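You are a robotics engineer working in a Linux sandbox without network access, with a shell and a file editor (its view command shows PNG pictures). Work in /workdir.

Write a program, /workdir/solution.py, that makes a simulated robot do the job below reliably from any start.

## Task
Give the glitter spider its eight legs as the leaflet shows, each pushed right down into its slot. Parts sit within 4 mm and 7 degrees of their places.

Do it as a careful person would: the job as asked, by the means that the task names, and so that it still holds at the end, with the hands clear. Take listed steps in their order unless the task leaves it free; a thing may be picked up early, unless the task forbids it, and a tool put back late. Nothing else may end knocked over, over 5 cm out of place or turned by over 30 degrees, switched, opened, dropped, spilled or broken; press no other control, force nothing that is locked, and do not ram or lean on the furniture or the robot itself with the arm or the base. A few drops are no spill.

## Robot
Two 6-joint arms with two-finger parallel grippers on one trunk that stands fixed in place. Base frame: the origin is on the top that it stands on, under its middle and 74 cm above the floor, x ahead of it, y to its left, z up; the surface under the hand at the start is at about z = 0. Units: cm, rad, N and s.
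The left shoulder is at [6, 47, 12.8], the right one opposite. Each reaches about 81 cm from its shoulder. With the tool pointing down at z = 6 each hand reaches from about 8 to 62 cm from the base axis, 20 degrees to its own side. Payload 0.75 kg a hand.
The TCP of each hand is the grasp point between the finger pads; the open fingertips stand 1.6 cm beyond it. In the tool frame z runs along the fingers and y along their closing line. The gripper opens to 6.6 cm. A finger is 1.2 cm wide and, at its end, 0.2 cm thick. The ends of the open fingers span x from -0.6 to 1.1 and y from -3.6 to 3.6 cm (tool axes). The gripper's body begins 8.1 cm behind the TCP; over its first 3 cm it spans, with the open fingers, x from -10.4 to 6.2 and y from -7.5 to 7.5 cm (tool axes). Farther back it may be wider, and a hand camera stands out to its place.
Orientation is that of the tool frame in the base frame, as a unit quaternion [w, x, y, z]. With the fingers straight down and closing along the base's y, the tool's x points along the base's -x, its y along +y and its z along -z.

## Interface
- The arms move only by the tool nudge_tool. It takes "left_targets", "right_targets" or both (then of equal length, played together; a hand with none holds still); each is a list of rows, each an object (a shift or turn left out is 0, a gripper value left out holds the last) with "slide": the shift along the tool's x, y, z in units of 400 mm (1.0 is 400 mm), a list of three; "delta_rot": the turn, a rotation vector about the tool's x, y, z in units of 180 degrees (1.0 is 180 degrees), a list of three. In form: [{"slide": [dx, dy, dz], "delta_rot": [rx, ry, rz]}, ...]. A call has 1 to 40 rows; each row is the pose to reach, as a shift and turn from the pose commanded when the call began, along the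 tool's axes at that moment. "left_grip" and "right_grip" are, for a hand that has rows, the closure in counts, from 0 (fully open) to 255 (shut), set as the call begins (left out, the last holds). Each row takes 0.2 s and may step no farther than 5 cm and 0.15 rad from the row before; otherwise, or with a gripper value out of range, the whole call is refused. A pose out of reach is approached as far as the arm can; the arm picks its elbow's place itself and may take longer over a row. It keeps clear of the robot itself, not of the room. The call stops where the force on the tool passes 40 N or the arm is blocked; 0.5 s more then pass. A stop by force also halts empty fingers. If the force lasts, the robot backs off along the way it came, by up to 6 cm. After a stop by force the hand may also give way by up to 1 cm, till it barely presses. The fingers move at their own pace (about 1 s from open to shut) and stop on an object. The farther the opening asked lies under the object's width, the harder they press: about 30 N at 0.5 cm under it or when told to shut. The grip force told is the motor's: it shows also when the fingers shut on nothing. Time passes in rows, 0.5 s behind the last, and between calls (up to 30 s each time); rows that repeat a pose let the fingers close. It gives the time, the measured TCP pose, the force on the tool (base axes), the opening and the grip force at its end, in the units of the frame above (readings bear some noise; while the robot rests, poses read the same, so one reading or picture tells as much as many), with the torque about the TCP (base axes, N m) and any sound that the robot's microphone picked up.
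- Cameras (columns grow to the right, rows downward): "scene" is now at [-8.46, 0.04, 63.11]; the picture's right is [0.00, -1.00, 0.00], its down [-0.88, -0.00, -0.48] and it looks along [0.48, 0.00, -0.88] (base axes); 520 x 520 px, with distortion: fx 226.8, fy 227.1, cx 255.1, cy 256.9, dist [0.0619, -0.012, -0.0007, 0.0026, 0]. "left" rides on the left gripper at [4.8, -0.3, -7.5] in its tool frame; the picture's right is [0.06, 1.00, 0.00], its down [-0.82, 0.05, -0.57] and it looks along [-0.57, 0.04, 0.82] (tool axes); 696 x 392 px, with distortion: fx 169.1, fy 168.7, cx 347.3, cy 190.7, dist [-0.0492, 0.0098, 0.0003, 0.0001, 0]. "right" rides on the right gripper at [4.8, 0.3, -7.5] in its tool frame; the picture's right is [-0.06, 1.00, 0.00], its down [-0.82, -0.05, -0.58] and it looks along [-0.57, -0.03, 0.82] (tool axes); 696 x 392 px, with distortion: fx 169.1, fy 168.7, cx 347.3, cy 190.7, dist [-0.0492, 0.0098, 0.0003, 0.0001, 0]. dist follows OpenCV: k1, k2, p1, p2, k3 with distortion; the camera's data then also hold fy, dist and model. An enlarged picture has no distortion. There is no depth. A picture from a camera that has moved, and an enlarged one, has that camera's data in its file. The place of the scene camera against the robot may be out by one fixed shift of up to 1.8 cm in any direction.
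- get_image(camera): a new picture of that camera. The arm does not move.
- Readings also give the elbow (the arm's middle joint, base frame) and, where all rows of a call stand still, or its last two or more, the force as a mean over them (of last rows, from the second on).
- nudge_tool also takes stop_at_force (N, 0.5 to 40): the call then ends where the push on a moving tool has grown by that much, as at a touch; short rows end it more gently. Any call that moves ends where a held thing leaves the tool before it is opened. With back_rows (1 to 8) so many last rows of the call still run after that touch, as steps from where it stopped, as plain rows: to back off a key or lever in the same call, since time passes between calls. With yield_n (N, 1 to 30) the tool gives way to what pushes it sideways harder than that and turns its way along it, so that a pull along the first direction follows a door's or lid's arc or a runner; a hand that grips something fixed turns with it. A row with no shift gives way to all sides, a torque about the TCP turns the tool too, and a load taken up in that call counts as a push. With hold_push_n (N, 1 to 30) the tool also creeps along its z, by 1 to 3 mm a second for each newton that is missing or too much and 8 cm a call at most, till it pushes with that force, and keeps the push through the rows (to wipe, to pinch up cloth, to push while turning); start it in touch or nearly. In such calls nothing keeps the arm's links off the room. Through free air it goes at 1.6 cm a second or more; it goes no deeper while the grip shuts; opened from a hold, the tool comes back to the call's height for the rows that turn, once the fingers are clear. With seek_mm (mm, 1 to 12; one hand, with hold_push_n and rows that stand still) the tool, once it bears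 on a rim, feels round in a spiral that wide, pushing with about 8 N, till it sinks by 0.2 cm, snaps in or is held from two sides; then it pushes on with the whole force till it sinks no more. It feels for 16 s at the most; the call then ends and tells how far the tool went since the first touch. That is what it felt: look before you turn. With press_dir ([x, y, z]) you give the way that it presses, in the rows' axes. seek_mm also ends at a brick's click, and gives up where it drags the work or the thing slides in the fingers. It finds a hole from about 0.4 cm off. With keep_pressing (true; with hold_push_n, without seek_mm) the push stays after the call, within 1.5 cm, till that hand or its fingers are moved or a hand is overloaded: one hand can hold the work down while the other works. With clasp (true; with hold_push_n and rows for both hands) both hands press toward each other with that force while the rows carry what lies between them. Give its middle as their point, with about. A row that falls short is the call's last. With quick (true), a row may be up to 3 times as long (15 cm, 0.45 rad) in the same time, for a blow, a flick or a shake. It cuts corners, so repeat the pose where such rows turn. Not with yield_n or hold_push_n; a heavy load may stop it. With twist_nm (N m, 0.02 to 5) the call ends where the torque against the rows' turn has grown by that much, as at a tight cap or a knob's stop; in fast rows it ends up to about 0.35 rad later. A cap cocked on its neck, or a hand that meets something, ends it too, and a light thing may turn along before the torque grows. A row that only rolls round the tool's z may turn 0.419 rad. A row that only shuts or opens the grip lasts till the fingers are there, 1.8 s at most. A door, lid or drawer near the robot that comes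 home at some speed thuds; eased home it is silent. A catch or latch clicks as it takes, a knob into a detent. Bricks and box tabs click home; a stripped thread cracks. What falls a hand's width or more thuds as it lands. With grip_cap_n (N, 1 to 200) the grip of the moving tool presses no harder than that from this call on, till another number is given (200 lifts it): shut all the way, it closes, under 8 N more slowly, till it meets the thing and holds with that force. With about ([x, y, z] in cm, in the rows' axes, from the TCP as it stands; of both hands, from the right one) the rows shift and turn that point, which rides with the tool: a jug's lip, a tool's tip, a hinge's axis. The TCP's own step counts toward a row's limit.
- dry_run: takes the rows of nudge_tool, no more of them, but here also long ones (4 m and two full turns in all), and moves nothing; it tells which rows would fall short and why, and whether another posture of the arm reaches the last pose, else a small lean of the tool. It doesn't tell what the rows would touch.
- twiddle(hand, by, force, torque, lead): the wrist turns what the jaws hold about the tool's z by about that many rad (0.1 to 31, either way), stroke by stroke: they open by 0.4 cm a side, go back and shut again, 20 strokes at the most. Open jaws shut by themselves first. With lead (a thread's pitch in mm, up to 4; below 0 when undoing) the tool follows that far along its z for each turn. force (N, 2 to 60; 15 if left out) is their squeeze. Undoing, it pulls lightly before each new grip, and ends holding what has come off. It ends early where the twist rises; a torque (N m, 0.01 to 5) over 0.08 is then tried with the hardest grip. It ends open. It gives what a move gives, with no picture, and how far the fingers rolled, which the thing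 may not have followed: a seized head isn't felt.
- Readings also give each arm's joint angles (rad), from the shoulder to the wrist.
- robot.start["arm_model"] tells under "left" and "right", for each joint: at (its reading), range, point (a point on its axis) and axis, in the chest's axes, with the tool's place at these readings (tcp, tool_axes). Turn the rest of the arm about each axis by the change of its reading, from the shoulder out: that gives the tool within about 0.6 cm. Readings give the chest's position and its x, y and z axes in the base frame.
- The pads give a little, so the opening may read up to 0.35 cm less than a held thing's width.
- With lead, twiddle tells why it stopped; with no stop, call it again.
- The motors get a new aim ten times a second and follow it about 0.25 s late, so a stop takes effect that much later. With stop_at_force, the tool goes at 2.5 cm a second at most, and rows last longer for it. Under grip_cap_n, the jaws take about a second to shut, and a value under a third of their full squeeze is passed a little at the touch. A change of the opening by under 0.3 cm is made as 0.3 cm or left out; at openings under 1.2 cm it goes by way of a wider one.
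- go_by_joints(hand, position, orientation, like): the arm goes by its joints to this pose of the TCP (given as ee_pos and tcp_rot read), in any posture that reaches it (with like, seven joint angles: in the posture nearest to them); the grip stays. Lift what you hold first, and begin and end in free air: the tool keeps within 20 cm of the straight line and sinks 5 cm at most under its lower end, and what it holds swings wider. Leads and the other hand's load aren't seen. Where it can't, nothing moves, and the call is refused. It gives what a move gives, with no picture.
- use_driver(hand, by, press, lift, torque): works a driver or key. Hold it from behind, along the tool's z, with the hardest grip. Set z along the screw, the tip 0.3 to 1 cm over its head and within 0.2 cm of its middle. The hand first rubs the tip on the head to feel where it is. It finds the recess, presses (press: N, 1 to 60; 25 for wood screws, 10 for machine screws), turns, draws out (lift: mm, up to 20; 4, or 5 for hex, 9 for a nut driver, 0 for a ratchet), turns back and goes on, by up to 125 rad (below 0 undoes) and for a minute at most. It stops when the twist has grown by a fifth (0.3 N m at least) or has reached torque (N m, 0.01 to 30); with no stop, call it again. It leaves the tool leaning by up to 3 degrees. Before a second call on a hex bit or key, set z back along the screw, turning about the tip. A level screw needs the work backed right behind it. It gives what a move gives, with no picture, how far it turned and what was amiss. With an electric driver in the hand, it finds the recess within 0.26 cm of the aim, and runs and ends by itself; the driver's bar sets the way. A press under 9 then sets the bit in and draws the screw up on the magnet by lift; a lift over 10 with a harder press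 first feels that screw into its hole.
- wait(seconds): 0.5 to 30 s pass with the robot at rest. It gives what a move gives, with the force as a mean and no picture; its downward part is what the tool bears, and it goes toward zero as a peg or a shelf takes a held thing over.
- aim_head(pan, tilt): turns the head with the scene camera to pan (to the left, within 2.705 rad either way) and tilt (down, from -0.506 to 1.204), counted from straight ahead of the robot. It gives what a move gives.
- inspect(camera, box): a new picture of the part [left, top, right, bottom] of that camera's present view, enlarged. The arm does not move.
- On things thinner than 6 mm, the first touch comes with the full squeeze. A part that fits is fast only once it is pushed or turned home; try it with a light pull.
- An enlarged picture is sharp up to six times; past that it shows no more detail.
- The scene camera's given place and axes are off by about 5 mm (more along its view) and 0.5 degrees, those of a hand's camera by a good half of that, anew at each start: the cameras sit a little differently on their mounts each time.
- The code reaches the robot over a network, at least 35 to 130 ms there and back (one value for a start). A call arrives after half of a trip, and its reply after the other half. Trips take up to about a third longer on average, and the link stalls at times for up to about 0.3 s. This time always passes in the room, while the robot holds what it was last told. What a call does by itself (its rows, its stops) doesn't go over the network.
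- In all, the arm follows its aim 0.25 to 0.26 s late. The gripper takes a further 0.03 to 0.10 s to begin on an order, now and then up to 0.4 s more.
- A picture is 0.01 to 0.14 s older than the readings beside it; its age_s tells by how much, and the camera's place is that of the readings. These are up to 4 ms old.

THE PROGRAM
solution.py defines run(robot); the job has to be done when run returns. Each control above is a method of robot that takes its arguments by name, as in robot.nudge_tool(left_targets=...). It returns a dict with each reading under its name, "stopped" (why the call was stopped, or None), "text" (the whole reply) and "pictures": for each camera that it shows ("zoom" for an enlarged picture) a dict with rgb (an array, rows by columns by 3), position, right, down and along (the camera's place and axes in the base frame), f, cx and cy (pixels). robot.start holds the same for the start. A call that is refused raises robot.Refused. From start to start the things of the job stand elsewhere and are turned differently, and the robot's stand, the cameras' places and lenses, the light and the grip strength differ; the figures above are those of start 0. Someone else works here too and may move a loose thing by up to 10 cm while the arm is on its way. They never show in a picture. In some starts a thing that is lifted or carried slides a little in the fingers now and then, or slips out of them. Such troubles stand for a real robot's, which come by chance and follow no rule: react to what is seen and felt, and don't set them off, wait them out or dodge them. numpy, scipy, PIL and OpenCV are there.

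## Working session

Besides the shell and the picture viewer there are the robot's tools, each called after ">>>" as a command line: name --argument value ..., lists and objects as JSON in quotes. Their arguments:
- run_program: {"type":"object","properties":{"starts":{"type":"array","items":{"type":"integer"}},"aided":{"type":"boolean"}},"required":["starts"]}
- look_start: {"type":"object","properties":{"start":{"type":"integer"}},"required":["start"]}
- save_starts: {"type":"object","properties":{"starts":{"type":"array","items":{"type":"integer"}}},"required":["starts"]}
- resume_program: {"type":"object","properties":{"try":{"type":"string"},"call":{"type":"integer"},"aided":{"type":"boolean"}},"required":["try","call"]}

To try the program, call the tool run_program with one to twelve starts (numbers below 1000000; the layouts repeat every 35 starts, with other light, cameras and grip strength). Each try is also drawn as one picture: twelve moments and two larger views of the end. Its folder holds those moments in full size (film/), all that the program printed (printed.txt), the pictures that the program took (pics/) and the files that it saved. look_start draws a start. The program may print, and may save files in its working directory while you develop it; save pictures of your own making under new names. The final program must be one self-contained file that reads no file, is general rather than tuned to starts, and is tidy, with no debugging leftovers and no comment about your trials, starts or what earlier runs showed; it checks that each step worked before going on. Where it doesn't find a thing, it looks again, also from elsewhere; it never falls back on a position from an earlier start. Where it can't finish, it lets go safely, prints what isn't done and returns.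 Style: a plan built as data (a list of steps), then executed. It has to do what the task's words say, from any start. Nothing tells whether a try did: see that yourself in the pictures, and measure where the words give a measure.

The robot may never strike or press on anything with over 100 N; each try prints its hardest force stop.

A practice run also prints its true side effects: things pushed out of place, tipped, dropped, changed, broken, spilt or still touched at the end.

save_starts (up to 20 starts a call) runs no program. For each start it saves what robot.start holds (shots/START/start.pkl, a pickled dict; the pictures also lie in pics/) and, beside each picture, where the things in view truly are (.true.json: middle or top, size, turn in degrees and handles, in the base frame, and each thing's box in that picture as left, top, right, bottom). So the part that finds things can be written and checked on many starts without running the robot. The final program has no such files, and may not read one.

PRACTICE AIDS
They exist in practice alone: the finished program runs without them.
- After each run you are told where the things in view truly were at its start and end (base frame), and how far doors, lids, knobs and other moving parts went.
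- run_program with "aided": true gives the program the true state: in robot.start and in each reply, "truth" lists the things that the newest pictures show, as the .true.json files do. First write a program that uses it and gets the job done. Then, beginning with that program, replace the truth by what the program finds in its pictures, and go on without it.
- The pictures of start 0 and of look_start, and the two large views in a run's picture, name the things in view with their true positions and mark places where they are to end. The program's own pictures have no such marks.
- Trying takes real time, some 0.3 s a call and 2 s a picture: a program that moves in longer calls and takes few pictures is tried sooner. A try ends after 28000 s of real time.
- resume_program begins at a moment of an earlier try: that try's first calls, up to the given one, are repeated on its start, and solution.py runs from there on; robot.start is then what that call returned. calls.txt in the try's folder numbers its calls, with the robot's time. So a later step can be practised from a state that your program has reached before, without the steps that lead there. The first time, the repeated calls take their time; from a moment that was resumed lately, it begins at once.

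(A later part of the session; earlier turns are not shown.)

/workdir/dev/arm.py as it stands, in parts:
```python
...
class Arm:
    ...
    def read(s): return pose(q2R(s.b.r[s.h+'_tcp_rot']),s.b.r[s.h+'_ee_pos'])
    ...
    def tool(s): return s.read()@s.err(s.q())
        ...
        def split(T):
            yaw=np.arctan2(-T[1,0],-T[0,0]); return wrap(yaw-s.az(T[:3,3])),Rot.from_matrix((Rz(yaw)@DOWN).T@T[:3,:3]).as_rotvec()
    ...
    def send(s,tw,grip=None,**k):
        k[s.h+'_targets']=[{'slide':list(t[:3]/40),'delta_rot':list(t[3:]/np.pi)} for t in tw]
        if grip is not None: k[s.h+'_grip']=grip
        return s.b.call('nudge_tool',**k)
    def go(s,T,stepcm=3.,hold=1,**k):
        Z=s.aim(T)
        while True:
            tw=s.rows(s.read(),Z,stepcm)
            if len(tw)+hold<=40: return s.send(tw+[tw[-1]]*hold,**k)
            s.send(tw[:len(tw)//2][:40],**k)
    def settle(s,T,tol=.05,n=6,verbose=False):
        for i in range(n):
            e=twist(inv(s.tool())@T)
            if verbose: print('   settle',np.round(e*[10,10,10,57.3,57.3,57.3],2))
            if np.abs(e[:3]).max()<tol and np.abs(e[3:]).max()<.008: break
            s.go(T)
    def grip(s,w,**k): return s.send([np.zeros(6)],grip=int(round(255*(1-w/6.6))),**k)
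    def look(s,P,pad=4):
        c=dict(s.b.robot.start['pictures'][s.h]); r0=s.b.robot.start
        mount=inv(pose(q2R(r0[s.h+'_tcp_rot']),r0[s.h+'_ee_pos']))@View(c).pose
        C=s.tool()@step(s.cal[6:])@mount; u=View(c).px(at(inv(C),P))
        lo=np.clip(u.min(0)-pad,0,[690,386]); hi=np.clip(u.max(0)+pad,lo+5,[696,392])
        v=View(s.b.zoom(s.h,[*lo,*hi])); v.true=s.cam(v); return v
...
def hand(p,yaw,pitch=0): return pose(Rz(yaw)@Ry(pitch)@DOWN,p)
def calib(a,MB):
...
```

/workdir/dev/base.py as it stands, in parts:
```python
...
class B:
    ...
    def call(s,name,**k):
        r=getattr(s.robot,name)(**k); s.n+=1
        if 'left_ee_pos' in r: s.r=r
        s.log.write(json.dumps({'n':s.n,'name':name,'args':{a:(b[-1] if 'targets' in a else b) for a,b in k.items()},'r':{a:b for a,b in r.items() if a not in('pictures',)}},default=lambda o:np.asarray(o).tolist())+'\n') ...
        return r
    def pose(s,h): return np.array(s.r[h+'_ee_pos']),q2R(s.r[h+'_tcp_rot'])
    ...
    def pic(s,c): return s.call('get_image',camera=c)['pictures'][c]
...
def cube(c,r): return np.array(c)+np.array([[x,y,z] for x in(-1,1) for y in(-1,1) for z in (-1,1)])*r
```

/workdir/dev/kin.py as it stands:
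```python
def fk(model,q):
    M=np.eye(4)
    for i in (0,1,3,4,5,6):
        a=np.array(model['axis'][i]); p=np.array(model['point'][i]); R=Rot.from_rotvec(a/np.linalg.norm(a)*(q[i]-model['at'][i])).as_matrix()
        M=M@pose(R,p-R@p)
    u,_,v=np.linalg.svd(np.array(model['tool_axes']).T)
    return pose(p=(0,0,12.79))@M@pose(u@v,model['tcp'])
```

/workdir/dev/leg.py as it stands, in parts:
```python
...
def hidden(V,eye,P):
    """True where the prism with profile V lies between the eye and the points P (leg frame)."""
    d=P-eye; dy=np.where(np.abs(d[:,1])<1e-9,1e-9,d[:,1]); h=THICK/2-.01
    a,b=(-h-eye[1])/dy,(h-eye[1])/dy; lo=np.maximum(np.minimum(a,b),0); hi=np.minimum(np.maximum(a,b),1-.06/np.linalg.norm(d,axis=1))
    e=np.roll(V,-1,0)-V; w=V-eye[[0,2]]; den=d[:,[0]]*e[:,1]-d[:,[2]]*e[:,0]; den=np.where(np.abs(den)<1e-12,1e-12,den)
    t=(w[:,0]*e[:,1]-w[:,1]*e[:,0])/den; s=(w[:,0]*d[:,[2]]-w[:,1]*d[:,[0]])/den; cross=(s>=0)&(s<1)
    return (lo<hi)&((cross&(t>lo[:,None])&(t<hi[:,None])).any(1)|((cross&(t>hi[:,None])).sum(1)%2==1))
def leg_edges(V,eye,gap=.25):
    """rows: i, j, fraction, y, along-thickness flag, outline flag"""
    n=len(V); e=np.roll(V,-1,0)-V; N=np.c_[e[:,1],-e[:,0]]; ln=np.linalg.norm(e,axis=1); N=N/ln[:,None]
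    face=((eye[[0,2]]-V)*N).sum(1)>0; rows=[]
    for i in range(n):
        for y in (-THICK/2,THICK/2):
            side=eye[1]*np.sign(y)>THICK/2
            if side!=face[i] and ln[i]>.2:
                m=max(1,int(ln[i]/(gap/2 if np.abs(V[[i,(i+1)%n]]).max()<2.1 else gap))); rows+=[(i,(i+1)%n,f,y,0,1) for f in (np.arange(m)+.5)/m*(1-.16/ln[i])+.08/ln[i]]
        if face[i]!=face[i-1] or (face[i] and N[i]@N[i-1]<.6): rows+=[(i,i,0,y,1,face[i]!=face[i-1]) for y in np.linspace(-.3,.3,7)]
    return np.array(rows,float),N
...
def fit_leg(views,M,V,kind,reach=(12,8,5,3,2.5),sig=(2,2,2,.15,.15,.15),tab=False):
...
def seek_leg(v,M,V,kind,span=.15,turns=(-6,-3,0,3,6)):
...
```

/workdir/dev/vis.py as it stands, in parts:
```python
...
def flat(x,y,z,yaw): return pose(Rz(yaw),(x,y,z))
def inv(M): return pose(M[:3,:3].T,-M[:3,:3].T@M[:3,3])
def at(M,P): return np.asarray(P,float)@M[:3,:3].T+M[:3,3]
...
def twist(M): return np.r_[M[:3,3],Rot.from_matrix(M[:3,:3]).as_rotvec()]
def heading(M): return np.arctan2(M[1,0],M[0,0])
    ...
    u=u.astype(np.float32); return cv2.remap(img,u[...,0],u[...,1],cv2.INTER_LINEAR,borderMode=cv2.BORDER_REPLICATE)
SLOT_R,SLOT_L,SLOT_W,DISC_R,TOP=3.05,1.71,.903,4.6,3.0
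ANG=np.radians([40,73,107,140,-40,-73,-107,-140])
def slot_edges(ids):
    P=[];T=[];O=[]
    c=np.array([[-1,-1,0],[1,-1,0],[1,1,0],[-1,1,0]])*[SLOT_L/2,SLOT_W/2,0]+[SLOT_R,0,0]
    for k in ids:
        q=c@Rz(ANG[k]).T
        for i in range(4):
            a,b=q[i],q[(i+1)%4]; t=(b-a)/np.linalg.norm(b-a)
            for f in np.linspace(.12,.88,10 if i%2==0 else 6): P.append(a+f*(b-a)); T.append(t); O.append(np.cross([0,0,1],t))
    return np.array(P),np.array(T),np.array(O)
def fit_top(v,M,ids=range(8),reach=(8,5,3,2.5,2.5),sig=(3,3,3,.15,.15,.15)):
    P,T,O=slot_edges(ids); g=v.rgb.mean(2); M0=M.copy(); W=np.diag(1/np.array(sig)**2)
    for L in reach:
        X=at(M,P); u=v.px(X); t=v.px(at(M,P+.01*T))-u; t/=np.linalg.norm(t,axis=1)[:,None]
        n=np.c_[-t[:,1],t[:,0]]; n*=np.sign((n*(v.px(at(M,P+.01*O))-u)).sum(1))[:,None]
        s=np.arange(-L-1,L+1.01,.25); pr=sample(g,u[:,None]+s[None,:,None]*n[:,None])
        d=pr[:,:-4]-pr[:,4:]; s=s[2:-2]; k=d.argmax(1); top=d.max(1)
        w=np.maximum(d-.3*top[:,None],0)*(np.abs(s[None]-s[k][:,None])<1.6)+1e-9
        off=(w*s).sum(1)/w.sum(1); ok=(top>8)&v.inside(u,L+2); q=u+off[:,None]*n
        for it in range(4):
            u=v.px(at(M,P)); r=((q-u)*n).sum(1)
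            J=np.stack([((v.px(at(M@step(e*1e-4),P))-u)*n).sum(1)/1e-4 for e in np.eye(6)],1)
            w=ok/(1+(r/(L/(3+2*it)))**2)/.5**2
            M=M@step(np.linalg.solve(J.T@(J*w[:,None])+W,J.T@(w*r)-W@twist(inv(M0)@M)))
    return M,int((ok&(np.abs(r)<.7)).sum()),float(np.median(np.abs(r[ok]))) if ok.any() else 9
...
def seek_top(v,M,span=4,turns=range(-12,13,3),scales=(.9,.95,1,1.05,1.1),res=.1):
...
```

View /tmp/a.png

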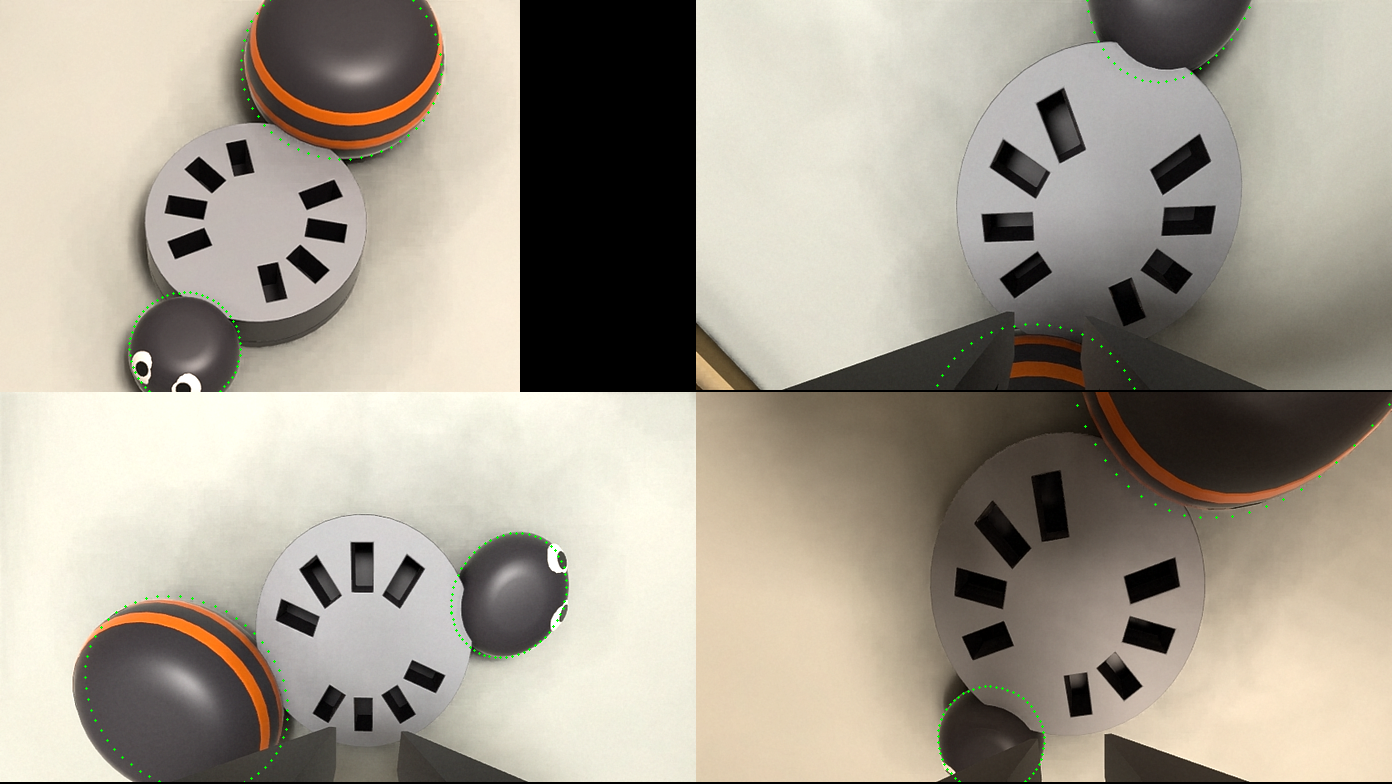

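```bash
cd /workdir
python3 - <<'E'
s=open('dev/vis.py').read()
s=s.replace("=3.05,1.71,.903,4.6,3.0","=3.03,1.70,.90,4.7,3.0")
s=s.replace("    return np.array(P),np.array(T),np.array(O)","""    for a in np.radians(np.r_[32:150:3,212:330:3]): u=np.array([np.cos(a),np.sin(a),0]); P.append(u*DISC_R); T.append(np.cross([0,0,1],u)); O.append(u)
    return np.array(P),np.array(T),np.array(O)""")
s=s.replace("sig=(3,3,3,.15,.15,.15)):\n    P,T,O=slot_edges(ids);","sig=(3,3,3,.15,.15,.15),legs=()):\n    P,T,O=slot_edges(ids)\n    for ML,V in legs:\n        E=inv(ML); keep=~(hidden(V,E[:3,3],at(E@M,P+.08*O))|hidden(V,E[:3,3],at(E@M,P-.12*O))); P,T,O=P[keep],T[keep],O[keep]\n    pass;")
open('dev/vis.py','w').write(s)
s=open('dev/leg.py').read()
s=s.replace("ln[i]>.2:","ln[i]>.3:").replace("np.linspace(-.3,.3,7)","np.linspace(-.26,.26,7)")
s+='''
ROOT=[(-.98,.9),(-.98,0),(-.8,0),(-.8,-1.8),(-.7,-2),(.7,-2),(.8,-1.8),(.8,0),(1.2,0),(1.2,.9)]
PROFILE={'long':np.array(ROOT+[(.96,.9),(2.04,4.39),(4.94,6.75),(8.29,3.28),(10.82,-2.72),(11.1,-2.96),(11.5,-2.85),(11.55,-2.45),(9.31,3.89),(5.51,8.41),(5.17,8.6),(4.78,8.59),(4.40,8.32),(.76,5.22),(-.7,.9)]),
'short':np.array(ROOT+[(.99,.9),(1.84,3.13),(3.95,4.59),(6.50,2.24),(8.45,-2.75),(8.72,-2.97),(9.1,-2.9),(9.17,-2.46),(7.56,2.86),(4.55,6.2),(4.18,6.39),(3.75,6.34),(3.41,6.09),(.61,4.05),(-.7,.9)])}
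'''
open('dev/leg.py','w').write(s)
E
cat > dev/e5.py <<'E'
U=np.array([10,10,10,57.3,57.3,57.3])
np.set_printoptions(precision=1,suppress=True,linewidth=170)
def seat(k): return flat(0,0,0,ANG[k])@flat(SLOT_R,0,0,0)
def run(robot):
    b=B(robot); tr=robot.start['truth']
    def body():
        b.pic('scene'); bd=[t for t in b.last['truth'] if 'body' in t['name']][0]
        a=(bd['yaw']-90)*D; return flat(*(np.array(bd['centre'][:2])+2.15*np.array([np.cos(a),np.sin(a)])),TOP,a)
    L,R=Arm(b,'left'),Arm(b,'right')
    park=lambda a:a.go(hand([26,34*a.sg,26],0))
    park(R); park(L); MB=body(); calib(L,MB); park(L); calib(R,MB)
    def see(A,MB,ids=range(8),legs=(),seek=True,sig=(3,3,3,.1,.1,.1)):
        v=A.look(at(MB,cube([0,0,0],np.array([4.7,4.7,0.]))),0); E=inv(v.true); M=E@MB; m=0
        if seek: M,m=seek_top(v,M,scales=(1,))
        M,n,e=fit_top(v,M,ids,reach=(12,8,5,3,2.5,2.5) if seek else (8,5,3,2.5),legs=[(E@a,V) for a,V in legs],sig=sig); print('  see',round(m,2),n,round(e,2),twist(inv(MB)@v.true@M)*U); return v.true@M
    # drag
    yaw=heading(MB)+np.pi; GH=inv(MB)@hand(at(MB,[6.35,0,-.3]),yaw)
    R.go(pose(p=[0,0,9])@MB@GH,grip=0); MB=see(R,MB); R.go(pose(p=[0,0,3])@MB@GH); R.go(MB@GH,stepcm=1); R.settle(MB@GH,.15,2); r=R.grip(0); print('head width',r['right_width'])
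    MB2=flat(27,3,TOP,180*D); R.go(pose(p=[0,0,.4])@MB@GH); r=R.go(pose(p=[0,0,.4])@MB2@GH,stepcm=1); print(r['stopped'],r['right_width']); R.go(MB2@GH); R.grip(6.6); R.go(pose(p=[0,0,10])@MB2@GH); MB=see(R,MB2); R.go(pose(p=[0,0,20])@MB2@GH); park(R)
    legs=[t for t in tr if 'leg' in t['name']]; done=[]; GR=hand([.5,0,2.3],0)
    for A,leg,k in ((R,legs[0],3),(L,legs[6],7),(R,legs[1],2),(L,legs[4],6)):
        kind=leg['name'].split()[0]; V=PROFILE[kind]
        yaw=leg['yaw']*D; u=np.array([np.cos(yaw),np.sin(yaw),0]); ML=flat(*(np.r_[leg['centre'][:2],4.2]-u*(leg['size'][0]/2-.98)),yaw)
        A.go(pose(p=[0,0,14])@ML@GR,grip=150)
        for z,y in ((9,2),(4,0),(1,0)):
            A.go(pose(p=[0,0,z])@ML@pose(p=[0,y,0])@GR); v=A.look(at(ML,np.c_[V[:,0],0*V[:,0],V[:,1]]),15); M=inv(v.true)@ML; sc=0
            if z>8: M,sc=seek_leg(v,M,V,kind)
            M,n,N,e=fit_leg([v],M,V,kind,sig=(1,1,1,.05,.02,.05)); print(' leg',round(sc,2),n,N,round(e,2),twist(inv(ML)@v.true@M)*U); ML=v.true@M
        A.go(ML@GR); A.settle(ML@GR,.1,3); print(' at',twist(inv(ML@GR)@A.tool())*U); A.grip(0); G=A.tool(); H=inv(G)@ML
        A.go(pose(p=[0,0,3])@G,stepcm=.5); A.go(pose(p=[0,0,15])@G)
        A.go(pose(p=[0,0,15])@MB@seat(k)@inv(H))
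        vs=[A.look(at(A.tool()@H,cube([0,0,-.5],np.array([1.2,1,1.6])))),A.look(at(A.tool()@H,np.c_[V[:,0],0*V[:,0],V[:,1]]),10)]
        M,n,N,e=fit_leg(vs,inv(vs[0].true)@A.tool()@H,V,kind,tab=True,reach=(16,10,6,4,3,2.5),sig=(.5,.5,.5,.05,.05,.05)); H2=inv(A.tool())@vs[0].true@M; print(' inhand',n,N,round(e,2),twist(inv(H)@H2)*U); H=H2
        free=[i for i in range(8) if i not in [d[0] for d in done]]
        for z in (7,3.5,2.5):
            G=MB@seat(k)@pose(p=[0,0,z])@inv(H); A.go(G); A.settle(G,.1,2)
            MB=see(A,MB,free,[(A.tool()@H,V)]+[(MB@seat(i),W) for i,W in done],seek=z>6,sig=(1,1,1,.05,.05,.05) if z>6 else (.2,.2,.2,.01,.01,.01))
        off=lambda:twist(inv(MB@seat(k))@A.tool()@H)*U
        for i in range(4):
            print(' hover',off())
            if np.abs(off()[:2]).max()<.6: break
            A.go(MB@seat(k)@pose(p=[0,0,2.5])@inv(H))
        for z in (2.1,1.7,1.2,.6,0,-.4,-.8):
            r=A.go(MB@seat(k)@pose(p=[0,0,z])@inv(H),stepcm=.25,stop_at_force=15,hold=2); print(' z',z,off(),r[A.h+'_wrist_force'],r['stopped'],r['text'][r['text'].find('sound'):][:80] if 'sound' in r['text'] else '')
            if r['stopped']: break
        A.look(at(MB@seat(k),cube([0,0,.3],np.array([2,2,1.5]))))
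        r=A.send([np.zeros(6)]*8,hold_push_n=20); print(' push',off(),r[A.h+'_wrist_force'],r['stopped'],r['text'][-200:])
        A.look(at(MB@seat(k),cube([0,0,.3],np.array([2,2,1.5]))))
        A.grip(1.8); G=A.tool(); A.go(pose(p=[0,0,3])@G,stepcm=1); A.go(pose(p=[0,0,8])@G); done.append((k,V))
        MB=see(A,MB,[i for i in free if i!=k],[(MB@seat(i),W) for i,W in done]); A.go(pose(p=[0,0,16])@G); park(A)
E
sed -i "s/if 'left_ee_pos' in r: s.r=r/s.last=r\n        if 'left_ee_pos' in r: s.r=r/" dev/base.py
cat dev/base.py dev/vis.py dev/kin.py dev/arm.py dev/leg.py dev/e5.py > solution.py
```

```text
(no output)
```

>>> run_program --starts '[0]' --aided true

```text
start 0: the program ran to its end; ended at 282 s after 218 calls; force stops 0; side effects: none; picture: runs/009_start0/film.png
truly, at the start (base frame, cm): spider body middle [22.3, -2.4, 3.4], turned -117.0 degrees; long spider leg middle [20.2, -28.4, 7.0], turned -79.0 degrees; short spider leg middle [25.8, -26.0, 5.9], turned -79.0 degrees; long spider leg middle [31.9, -26.0, 7.0], turned -79.0 degrees; short spider leg middle [37.6, -23.7, 5.9], turned -79.0 degrees; short spider leg middle [20.9, 29.9, 5.9], turned 91.0 degrees; short spider leg middle [26.9, 30.0, 5.9], turned 91.0 degrees; long spider leg middle [32.9, 31.3, 7.0], turned 91.0 degrees; long spider leg middle [38.9, 31.3, 7.0], turned 91.0 degrees; spider parts board middle [29.8, 31.1, 2.1], turned -89.0 degrees; spider fittings board middle [28.9, -26.6, 2.1], turned -79.0 degrees; spider leaflet middle [56.5, -3.6, 13.3], turned -93.0 degrees
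truly, at the end (base frame, cm): spider body middle [28.3, 3.0, 3.4], turned -89.0 degrees; long spider leg middle [32.7, -2.2, 5.8], turned -38.0 degrees; short spider leg middle [28.4, -3.8, 4.7], turned -71.0 degrees; long spider leg middle [31.1, -26.5, 7.0], turned -76.0 degrees; short spider leg middle [36.7, -23.9, 5.9], turned -76.0 degrees; short spider leg middle [28.2, 9.8, 4.7], turned 73.0 degrees; short spider leg middle [26.9, 30.0, 5.9], turned 91.0 degrees; long spider leg middle [32.5, 8.4, 5.8], turned 41.0 degrees; long spider leg middle [38.9, 31.3, 7.0], turned 91.0 degrees; spider fittings board middle [28.1, -27.2, 2.1], turned -77.0 degrees; spider parts board middle [29.8, 31.1, 2.1], turned -89.0 degrees
 79 0.15 [-1.3  0.7  3.6 -0.9 -0.6 -0.1]
 leg 0 84 86 0.14 [ 0.6  0.3 -0.9  0.1 -0.9 -0. ]
 at [ 0.5  0.5  0.2  0.2 -0.2 -0.3]
 inhand 137 165 0.13 [-0.4  0.1 -1.  -0.6  1.4  0.1]
  see 0.68 231 0.14 [ 3.3 -3.3  0.4 -0.2  0.8  0.2]
  see 0 189 0.12 [-0.5 -0.4  0.2  0.3 -0.3 -0. ]
  see 0 191 0.14 [ 0.  -0.2  0.2 -0.   0.  -0. ]
 hover [ 1.5 -1.2 27.1 -0.1 -0.1 -0.2]
 hover [ 1.  -1.  27.9 -0.  -0.  -0.2]
 hover [ 0.1 -0.4 26.8 -0.  -0.   0.3]
 z 2.1 [-2.5  2.1 23.1  0.4  0.6  0.2] [-1.1, 0.0, -0.4] None 
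 z 1.7 [-0.8  0.7 17.5  0.3  0.1 -0. ] [-0.9, -0.9, 0.7] None 
 z 1.2 [-0.6  0.1 12.   0.1  0.  -0.1] [0.3, 2.3, 1.7] None 
 z 0.6 [-0.5  0.2  7.3  0.3  0.2  0.1] [0.3, 1.3, 1.4] None 
 z 0 [-0.7  0.4  2.2  0.   0.1  0. ] [0.1, 2.4, 2.1] None 
 z -0.4 [-0.6  0.4  0.5  0.2  0.3  0. ] [-0.5, 1.4, 11.3] None 
 z -0.8 [-0.9  0.7  0.6  0.2  0.4 -0.1] [-3.0, -4.5, 18.6] None 
 push [-0.9  0.8  0.6  0.3  0.5 -0.1] [-3.3, -4.6, 20.4] None ight joints allow a turn about the tool's z of: [0.698, -5.236]
chest position: [-0.0, 0.0, 12.79]
chest axes: [[1.0, 0.0, 0.0002], [0.0, 1.0, 0.0], [-0.0002, 0.0, 1.0]]
head pan, tilt: [0.005, 1.072]
  see 0.59 193 0.12 [ 0.2 11.5 -0.3 -0.1  0.7  5.7]
 leg 0.42 42 131 0.35 [  0.1  -9.9 -18.   -4.3   0.2  -8.1]
 leg 0 86 110 0.3 [-2.9  1.8 16.9  2.1 -0.6  5.5]
 leg 0 64 86 0.17 [ 0.9  0.6  0.8  2.  -0.7  2.4]
 at [-0.  -0.2  1.  -0.2  0.  -0.1]
 inhand 149 174 0.2 [ 0.5 -0.2  3.9  0.2  1.4  0.3]
  see 0.55 197 0.1 [-3.2  3.5 -0.1  0.2 -0.7 -0.3]
  see 0 149 0.1 [-0.2 -0.3  0.2 -0.2  0.   0. ]
  see 0 142 0.1 [ 0.  -0.1  0.1 -0.  -0.   0.1]
 hover [ 0.6 -1.  21.9 -0.1 -0.   0.4]
 hover [ 1.5  0.3 22.   0.2 -0.4  0.3]
 hover [ 1.4  0.7 22.1  0.4 -0.4  0.3]
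 hover [ 0.8  1.3 22.7  0.4 -0.3 -0.2]
 z 2.1 [-2.3 -0.8 24.3 -0.3  0.6 -0.2] [2.2, -2.6, -0.2] None 
 z 1.7 [-3.  -2.  23.7 -0.7  1.  -0.2] [0.8, -1.8, 0.3] None 
 z 1.2 [-1.2 -0.6 18.7 -0.4  0.4  0.1] [-0.2, 0.3, 2.0] None 
 z 0.6 [-0.   0.3  5.3  0.   0.1  0.1] [0.1, -0.8, 1.8] None 
 z 0 [-0.5  0.2  1.2  0.  -0.1  0.1] [0.5, -0.3, 8.5] None 
 z -0.4 [-0.8  0.   1.1 -0.1  0.1  0.1] [-0.2, 1.6, 12.5] None 
 z -0.8 [-1.  -0.3  1.1 -0.4  0.6  0.1] [-3.6, 6.6, 21.5] None 
 push [-1.  -0.3  1.  -0.4  0.6  0.1] [-2.3, 5.7, 20.6] None left joints allow a turn about the tool's z of: [5.411, -0.524]
chest position: [-0.0, 0.0, 12.79]
chest axes: [[1.0, 0.0, 0.0002], [0.0, 1.0, 0.0], [-0.0002, 0.0, 1.0]]
head pan, tilt: [0.005, 1.072]
  see 0.47 159 0.14 [-0.1 -9.7 -0.2  0.2  0.  -5.5]
```

```bash
cd /workdir; head -c 4200 runs/009_start0/printed.txt | grep -v "^chest\|^head pan"
```

```text
left [ 0.3  0.2  0.3 -0.6 -2.7 -0.8] [-0.3  0.1  0.1] [-0.6 -0.2  0.   0.   0.   0. ]
right [-0.3 -0.4 -0.2  2.1 -1.6  4.3] [ 0.1 -0.1 -0. ] [-0.2 -0.2  0.   0.   0.   0. ]
  see 0.87 271 0.17 [-3.3 -2.7  0.2  0.4 -0.1  0.3]
head width 4.37
None 4.37
  see 0.86 267 0.16 [ 4.4 -2.   0.9  0.1 -0.3  1.1]
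 leg 0.68 130 174 0.42 [ 7.4  0.2 -4.2 -4.  -3.9 -2.5]
 leg 0 125 153 0.23 [-4.1  2.5  3.6  1.9 -0.3  1.3]
 leg 0 120 151 0.24 [-5.1  1.3 -3.   1.3  1.   1. ]
 at [-0.2 -0.2  0.4 -0.   0.2  0.3]
 inhand 125 194 0.17 [-0.4  0.5  2.8  0.3  1.2 -0.3]
  see 0.88 301 0.13 [ 0.9  0.3 -0.1 -0.1  0.2  0.1]
  see 0 285 0.11 [-0.4 -0.5  0.2  0.2 -0.2 -0.1]
  see 0 262 0.1 [ 0.1 -0.2  0.4  0.1 -0.  -0. ]
 hover [-0.1 -0.  24.6  0.2  0.1  0. ]
 z 2.1 [ 0.4 -0.5 19.4 -0.4 -0.  -0.1] [-0.7, -2.3, -0.3] None 
 z 1.7 [ 0.   0.5 17.3 -0.2  0.2 -0.1] [1.1, 1.1, 0.8] None 
 z 1.2 [ 1.4  0.6 10.3  0.2  0.2 -0.1] [0.9, 3.1, 0.6] None 
 z 0.6 [ 1.2  0.6  8.2  0.3  0.1 -0.1] [0.3, 1.2, 3.3] None 
 z 0 [-0.2  0.2  1.  -0.1 -0.2  0.3] [-1.2, -2.6, 1.7] None 
 z -0.4 [-0.8  0.5 -1.8  0.1 -0.2  0.3] [1.7, 0.7, 6.7] None 
 z -0.8 [-0.9  0.9 -1.9  0.4  0.1 -0. ] [0.8, 0.6, 12.3] None 
 push [-1.   1.4 -1.9  1.2  0.4 -0.1] [-2.6, -4.9, 21.3] None ight joints allow a turn about the tool's z of: [1.222, -4.712]
  see 0.77 268 0.11 [ 0.1  0.4 -0.2 -0.1  0.4  0.1]
 leg 0.39 42 106 0.26 [14.5 -8.4 27.  -5.1 -0.4 -4.9]
 leg 0 82 155 0.16 [ -7.9   2.3 -17.8   3.5   0.2   4. ]
 leg 0 81 92 0.11 [-9.9  1.2 -6.5  1.7  0.8  0.9]
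 at [-0.  -0.2  1.6  0.2  0.1  0.1]
 inhand 141 184 0.12 [ 0.7 -0.8  1.4 -0.   0.5  0.3]
  see 0.76 277 0.14 [-3.3  3.  -0.5  0.1 -0.3 -0.3]
  see 0 235 0.11 [-0.2 -0.   0.6 -0.1 -0.   0. ]
  see 0 222 0.1 [-0.1  0.1  0.   0.   0.   0. ]
 hover [ 1.2 -1.2 22.2 -0.3 -0.   0.3]
 hover [ 1.7  1.7 22.1  0.5 -0.1  0.2]
 hover [ 1.6  1.5 22.4  0.5 -0.1  0.2]
 hover [-0.5 -1.1 26.2 -0.   0.1  0.1]
 z 2.1 [-0.5 -0.8 21.3 -0.3  0.1 -0.1] [0.6, -2.0, -0.5] None 
 z 1.7 [-0.3 -0.3 20.2 -0.3  0.1 -0.1] [0.8, -0.2, 0.9] None 
 z 1.2 [-0.9  0.3 13.9 -0.1 -0.  -0.2] [-0.4, 0.8, 2.1] None 
 z 0.6 [-0.8  0.2  6.7  0.  -0.  -0.2] [-0.1, 0.1, 1.1] None 
 z 0 [-1.1  0.2  1.5  0.  -0.1 -0.2] [0.2, 0.7, 6.3] None 
 z -0.4 [-1.1  0.   1.4 -0.5  0.1 -0.1] [-0.3, 2.5, 13.6] None 
 z -0.8 [-1.2 -0.3  1.4 -0.6  0.2  0. ] [-4.2, 8.3, 22.8] None 
 push [-1.2 -0.4  1.4 -0.6  0.3  0. ] [-4.8, 8.2, 21.1] None left joints allow a turn about the tool's z of: [4.712, -1.222]
  see 0.68 252 0.13 [ 0.3  0.3 -0.8  0.2 -0.2 -0.1]
 leg 0.64 82 157 0.33 [ 0.5 -2.  -0.3  0.5  4.   2. ]
 leg 0 75 79 0.15 [-1.3  0.7  3.6 -0.9 -0.6 -0.1]
 leg 0 84 86 0.14 [ 0.6  0.3 -0.9  0.1 -0.9 -0. ]
 at [ 0.5  0.5  0.2  0.2 -0.2 -0.3]
 inhand 137 165 0.13 [-0.4  0.1 -1.  -0.6  1.4  0.1]
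  see 0.68 231 0.14 [ 3.3 -3.3  0.4 -0.2  0.8  0.2]
  see 0 189 0.12 [-0.5 -0.4  0.2  0.3 -0.3 -0. ]
  see 0 191 0.14 [ 0.  -0.2  0.2 -0.   0.  -0. ]
 hover [ 1.5 -1.2 27.1 -0.1 -0.1 -0.2]
 hover [ 1.  -1.  27.9 -0.  -0.  -0.2]
 hover [ 0.1 -0.4 26.8 -0.  -0.   0.3]
 z 2.1 [-2.5  2.1 23.1  0.4  0.6  0.2] [-1.1, 0.0, -0.4] None 
 z 1.7 [-0.8  0.7 17.5  0.3  0.1 -0. ] [-0.9, -0.9, 0.7] None 
 z 1.2 [-0.6  0.1 12.   0.1  0.  -0.1] [0.3, 2.3, 1.7] None 
 z 0.6 [-0.5  0.2  7.3  0.3  0.2  0.1] [0.3, 1.3, 1.4] None 
 z 0 [-0.7  0.4  2.2  0.   0.1  0. ] [0.1, 2.4, 2.1] None 
 z -0.4 [-0.6  0.4  0.5  0.2  0.3  0. ] [-0.5, 1.4, 11.3] None 
 z -0.8 [-0.9  0.7  0.6  0.2  0.4 -0.1] [-3.0, -4.5, 18.6] None 
 push [-0.9  0.8  0.6  0.3  0.5 -0.1] [-3.3, -4.6, 20.4] None ight joints allow a turn about the tool's z of: [0.698, -5.236]
  see 0.59 193 0.12 [ 0.2 11.5 -0.3 -0.1  0.7  5.7]
 leg 0.42 42 131 0.35 [  0.1  -9.9 -18.   -4.3   0.2  -8.1]
 leg 0 86 110 0.3 [-2.9  1.8 16.9  2.1 -0.6  5.5]
 leg 0 64 86 0.17 [ 0.9  0.6  0.8  2.
```

View /workdir/runs/009_start0/film.png

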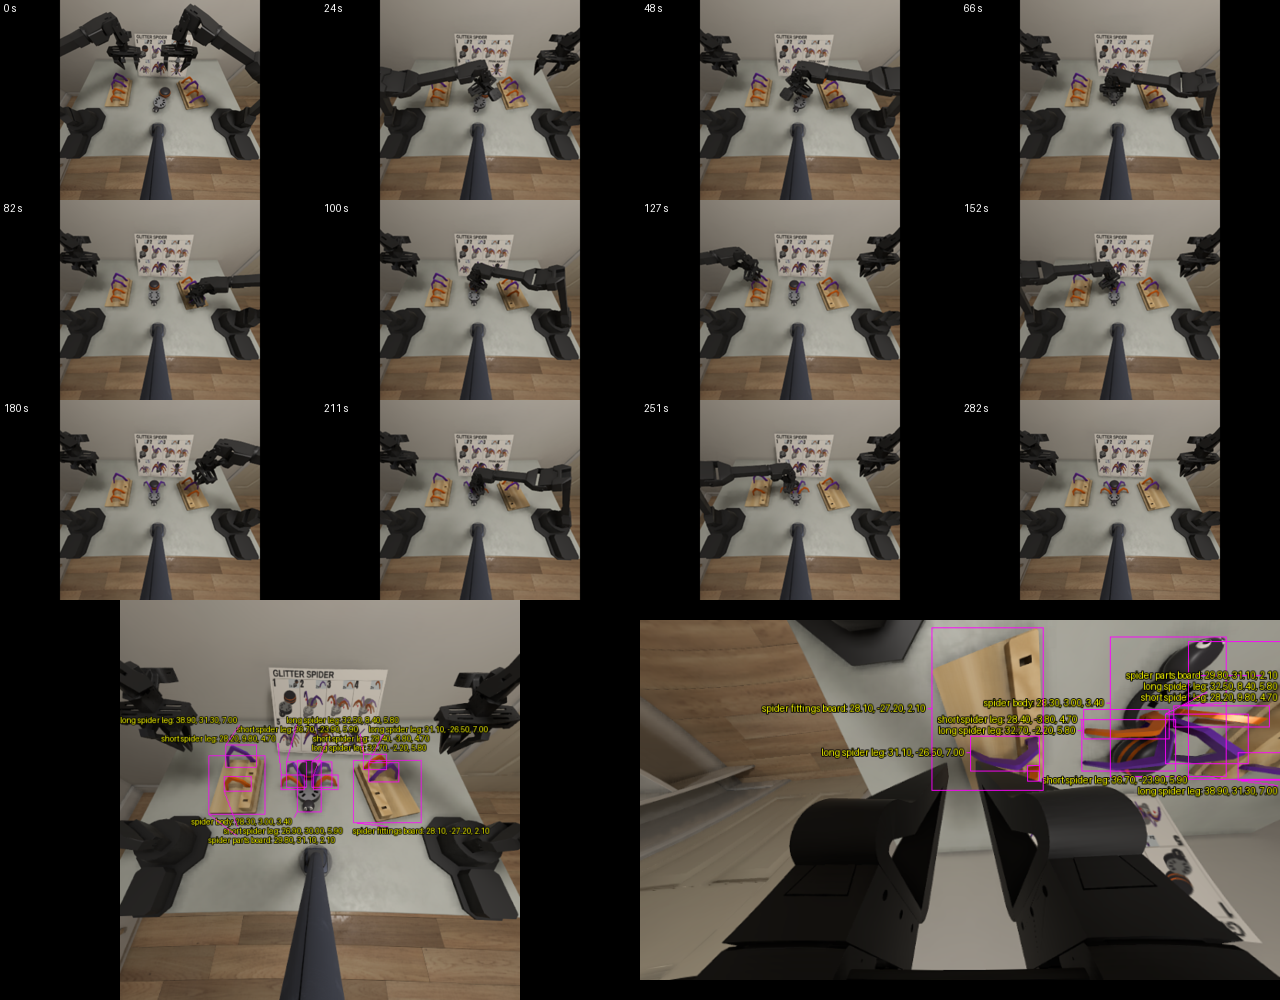

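```bash
cd /workdir; ls dev; wc -l dev/*.py; ls
```

```text
a1.py
a2.py
a3.py
a4.py
a5.py
a6.py
a7.py
a8.py
a9.py
arm.py
base.py
draw.py
e1.py
e2.py
e3.py
e4.py
e5.py
grid.py
kin.py
leg.py
mont.py
prof.pkl
reach.py
util.py
vis.py
   12 dev/a1.py
   59 dev/a2.py
   12 dev/a3.py
   21 dev/a4.py
    7 dev/a5.py
   11 dev/a6.py
   12 dev/a7.py
   29 dev/a8.py
   20 dev/a9.py
   70 dev/arm.py
   45 dev/base.py
   13 dev/draw.py
   31 dev/e1.py
   21 dev/e2.py
   31 dev/e3.py
   22 dev/e4.py
   50 dev/e5.py
    9 dev/grid.py
    7 dev/kin.py
   72 dev/leg.py
   12 dev/mont.py
   12 dev/reach.py
   14 dev/util.py
   71 dev/vis.py
  663 total
dev
pics
runs
shots
solution.py
start0
tab.py
```

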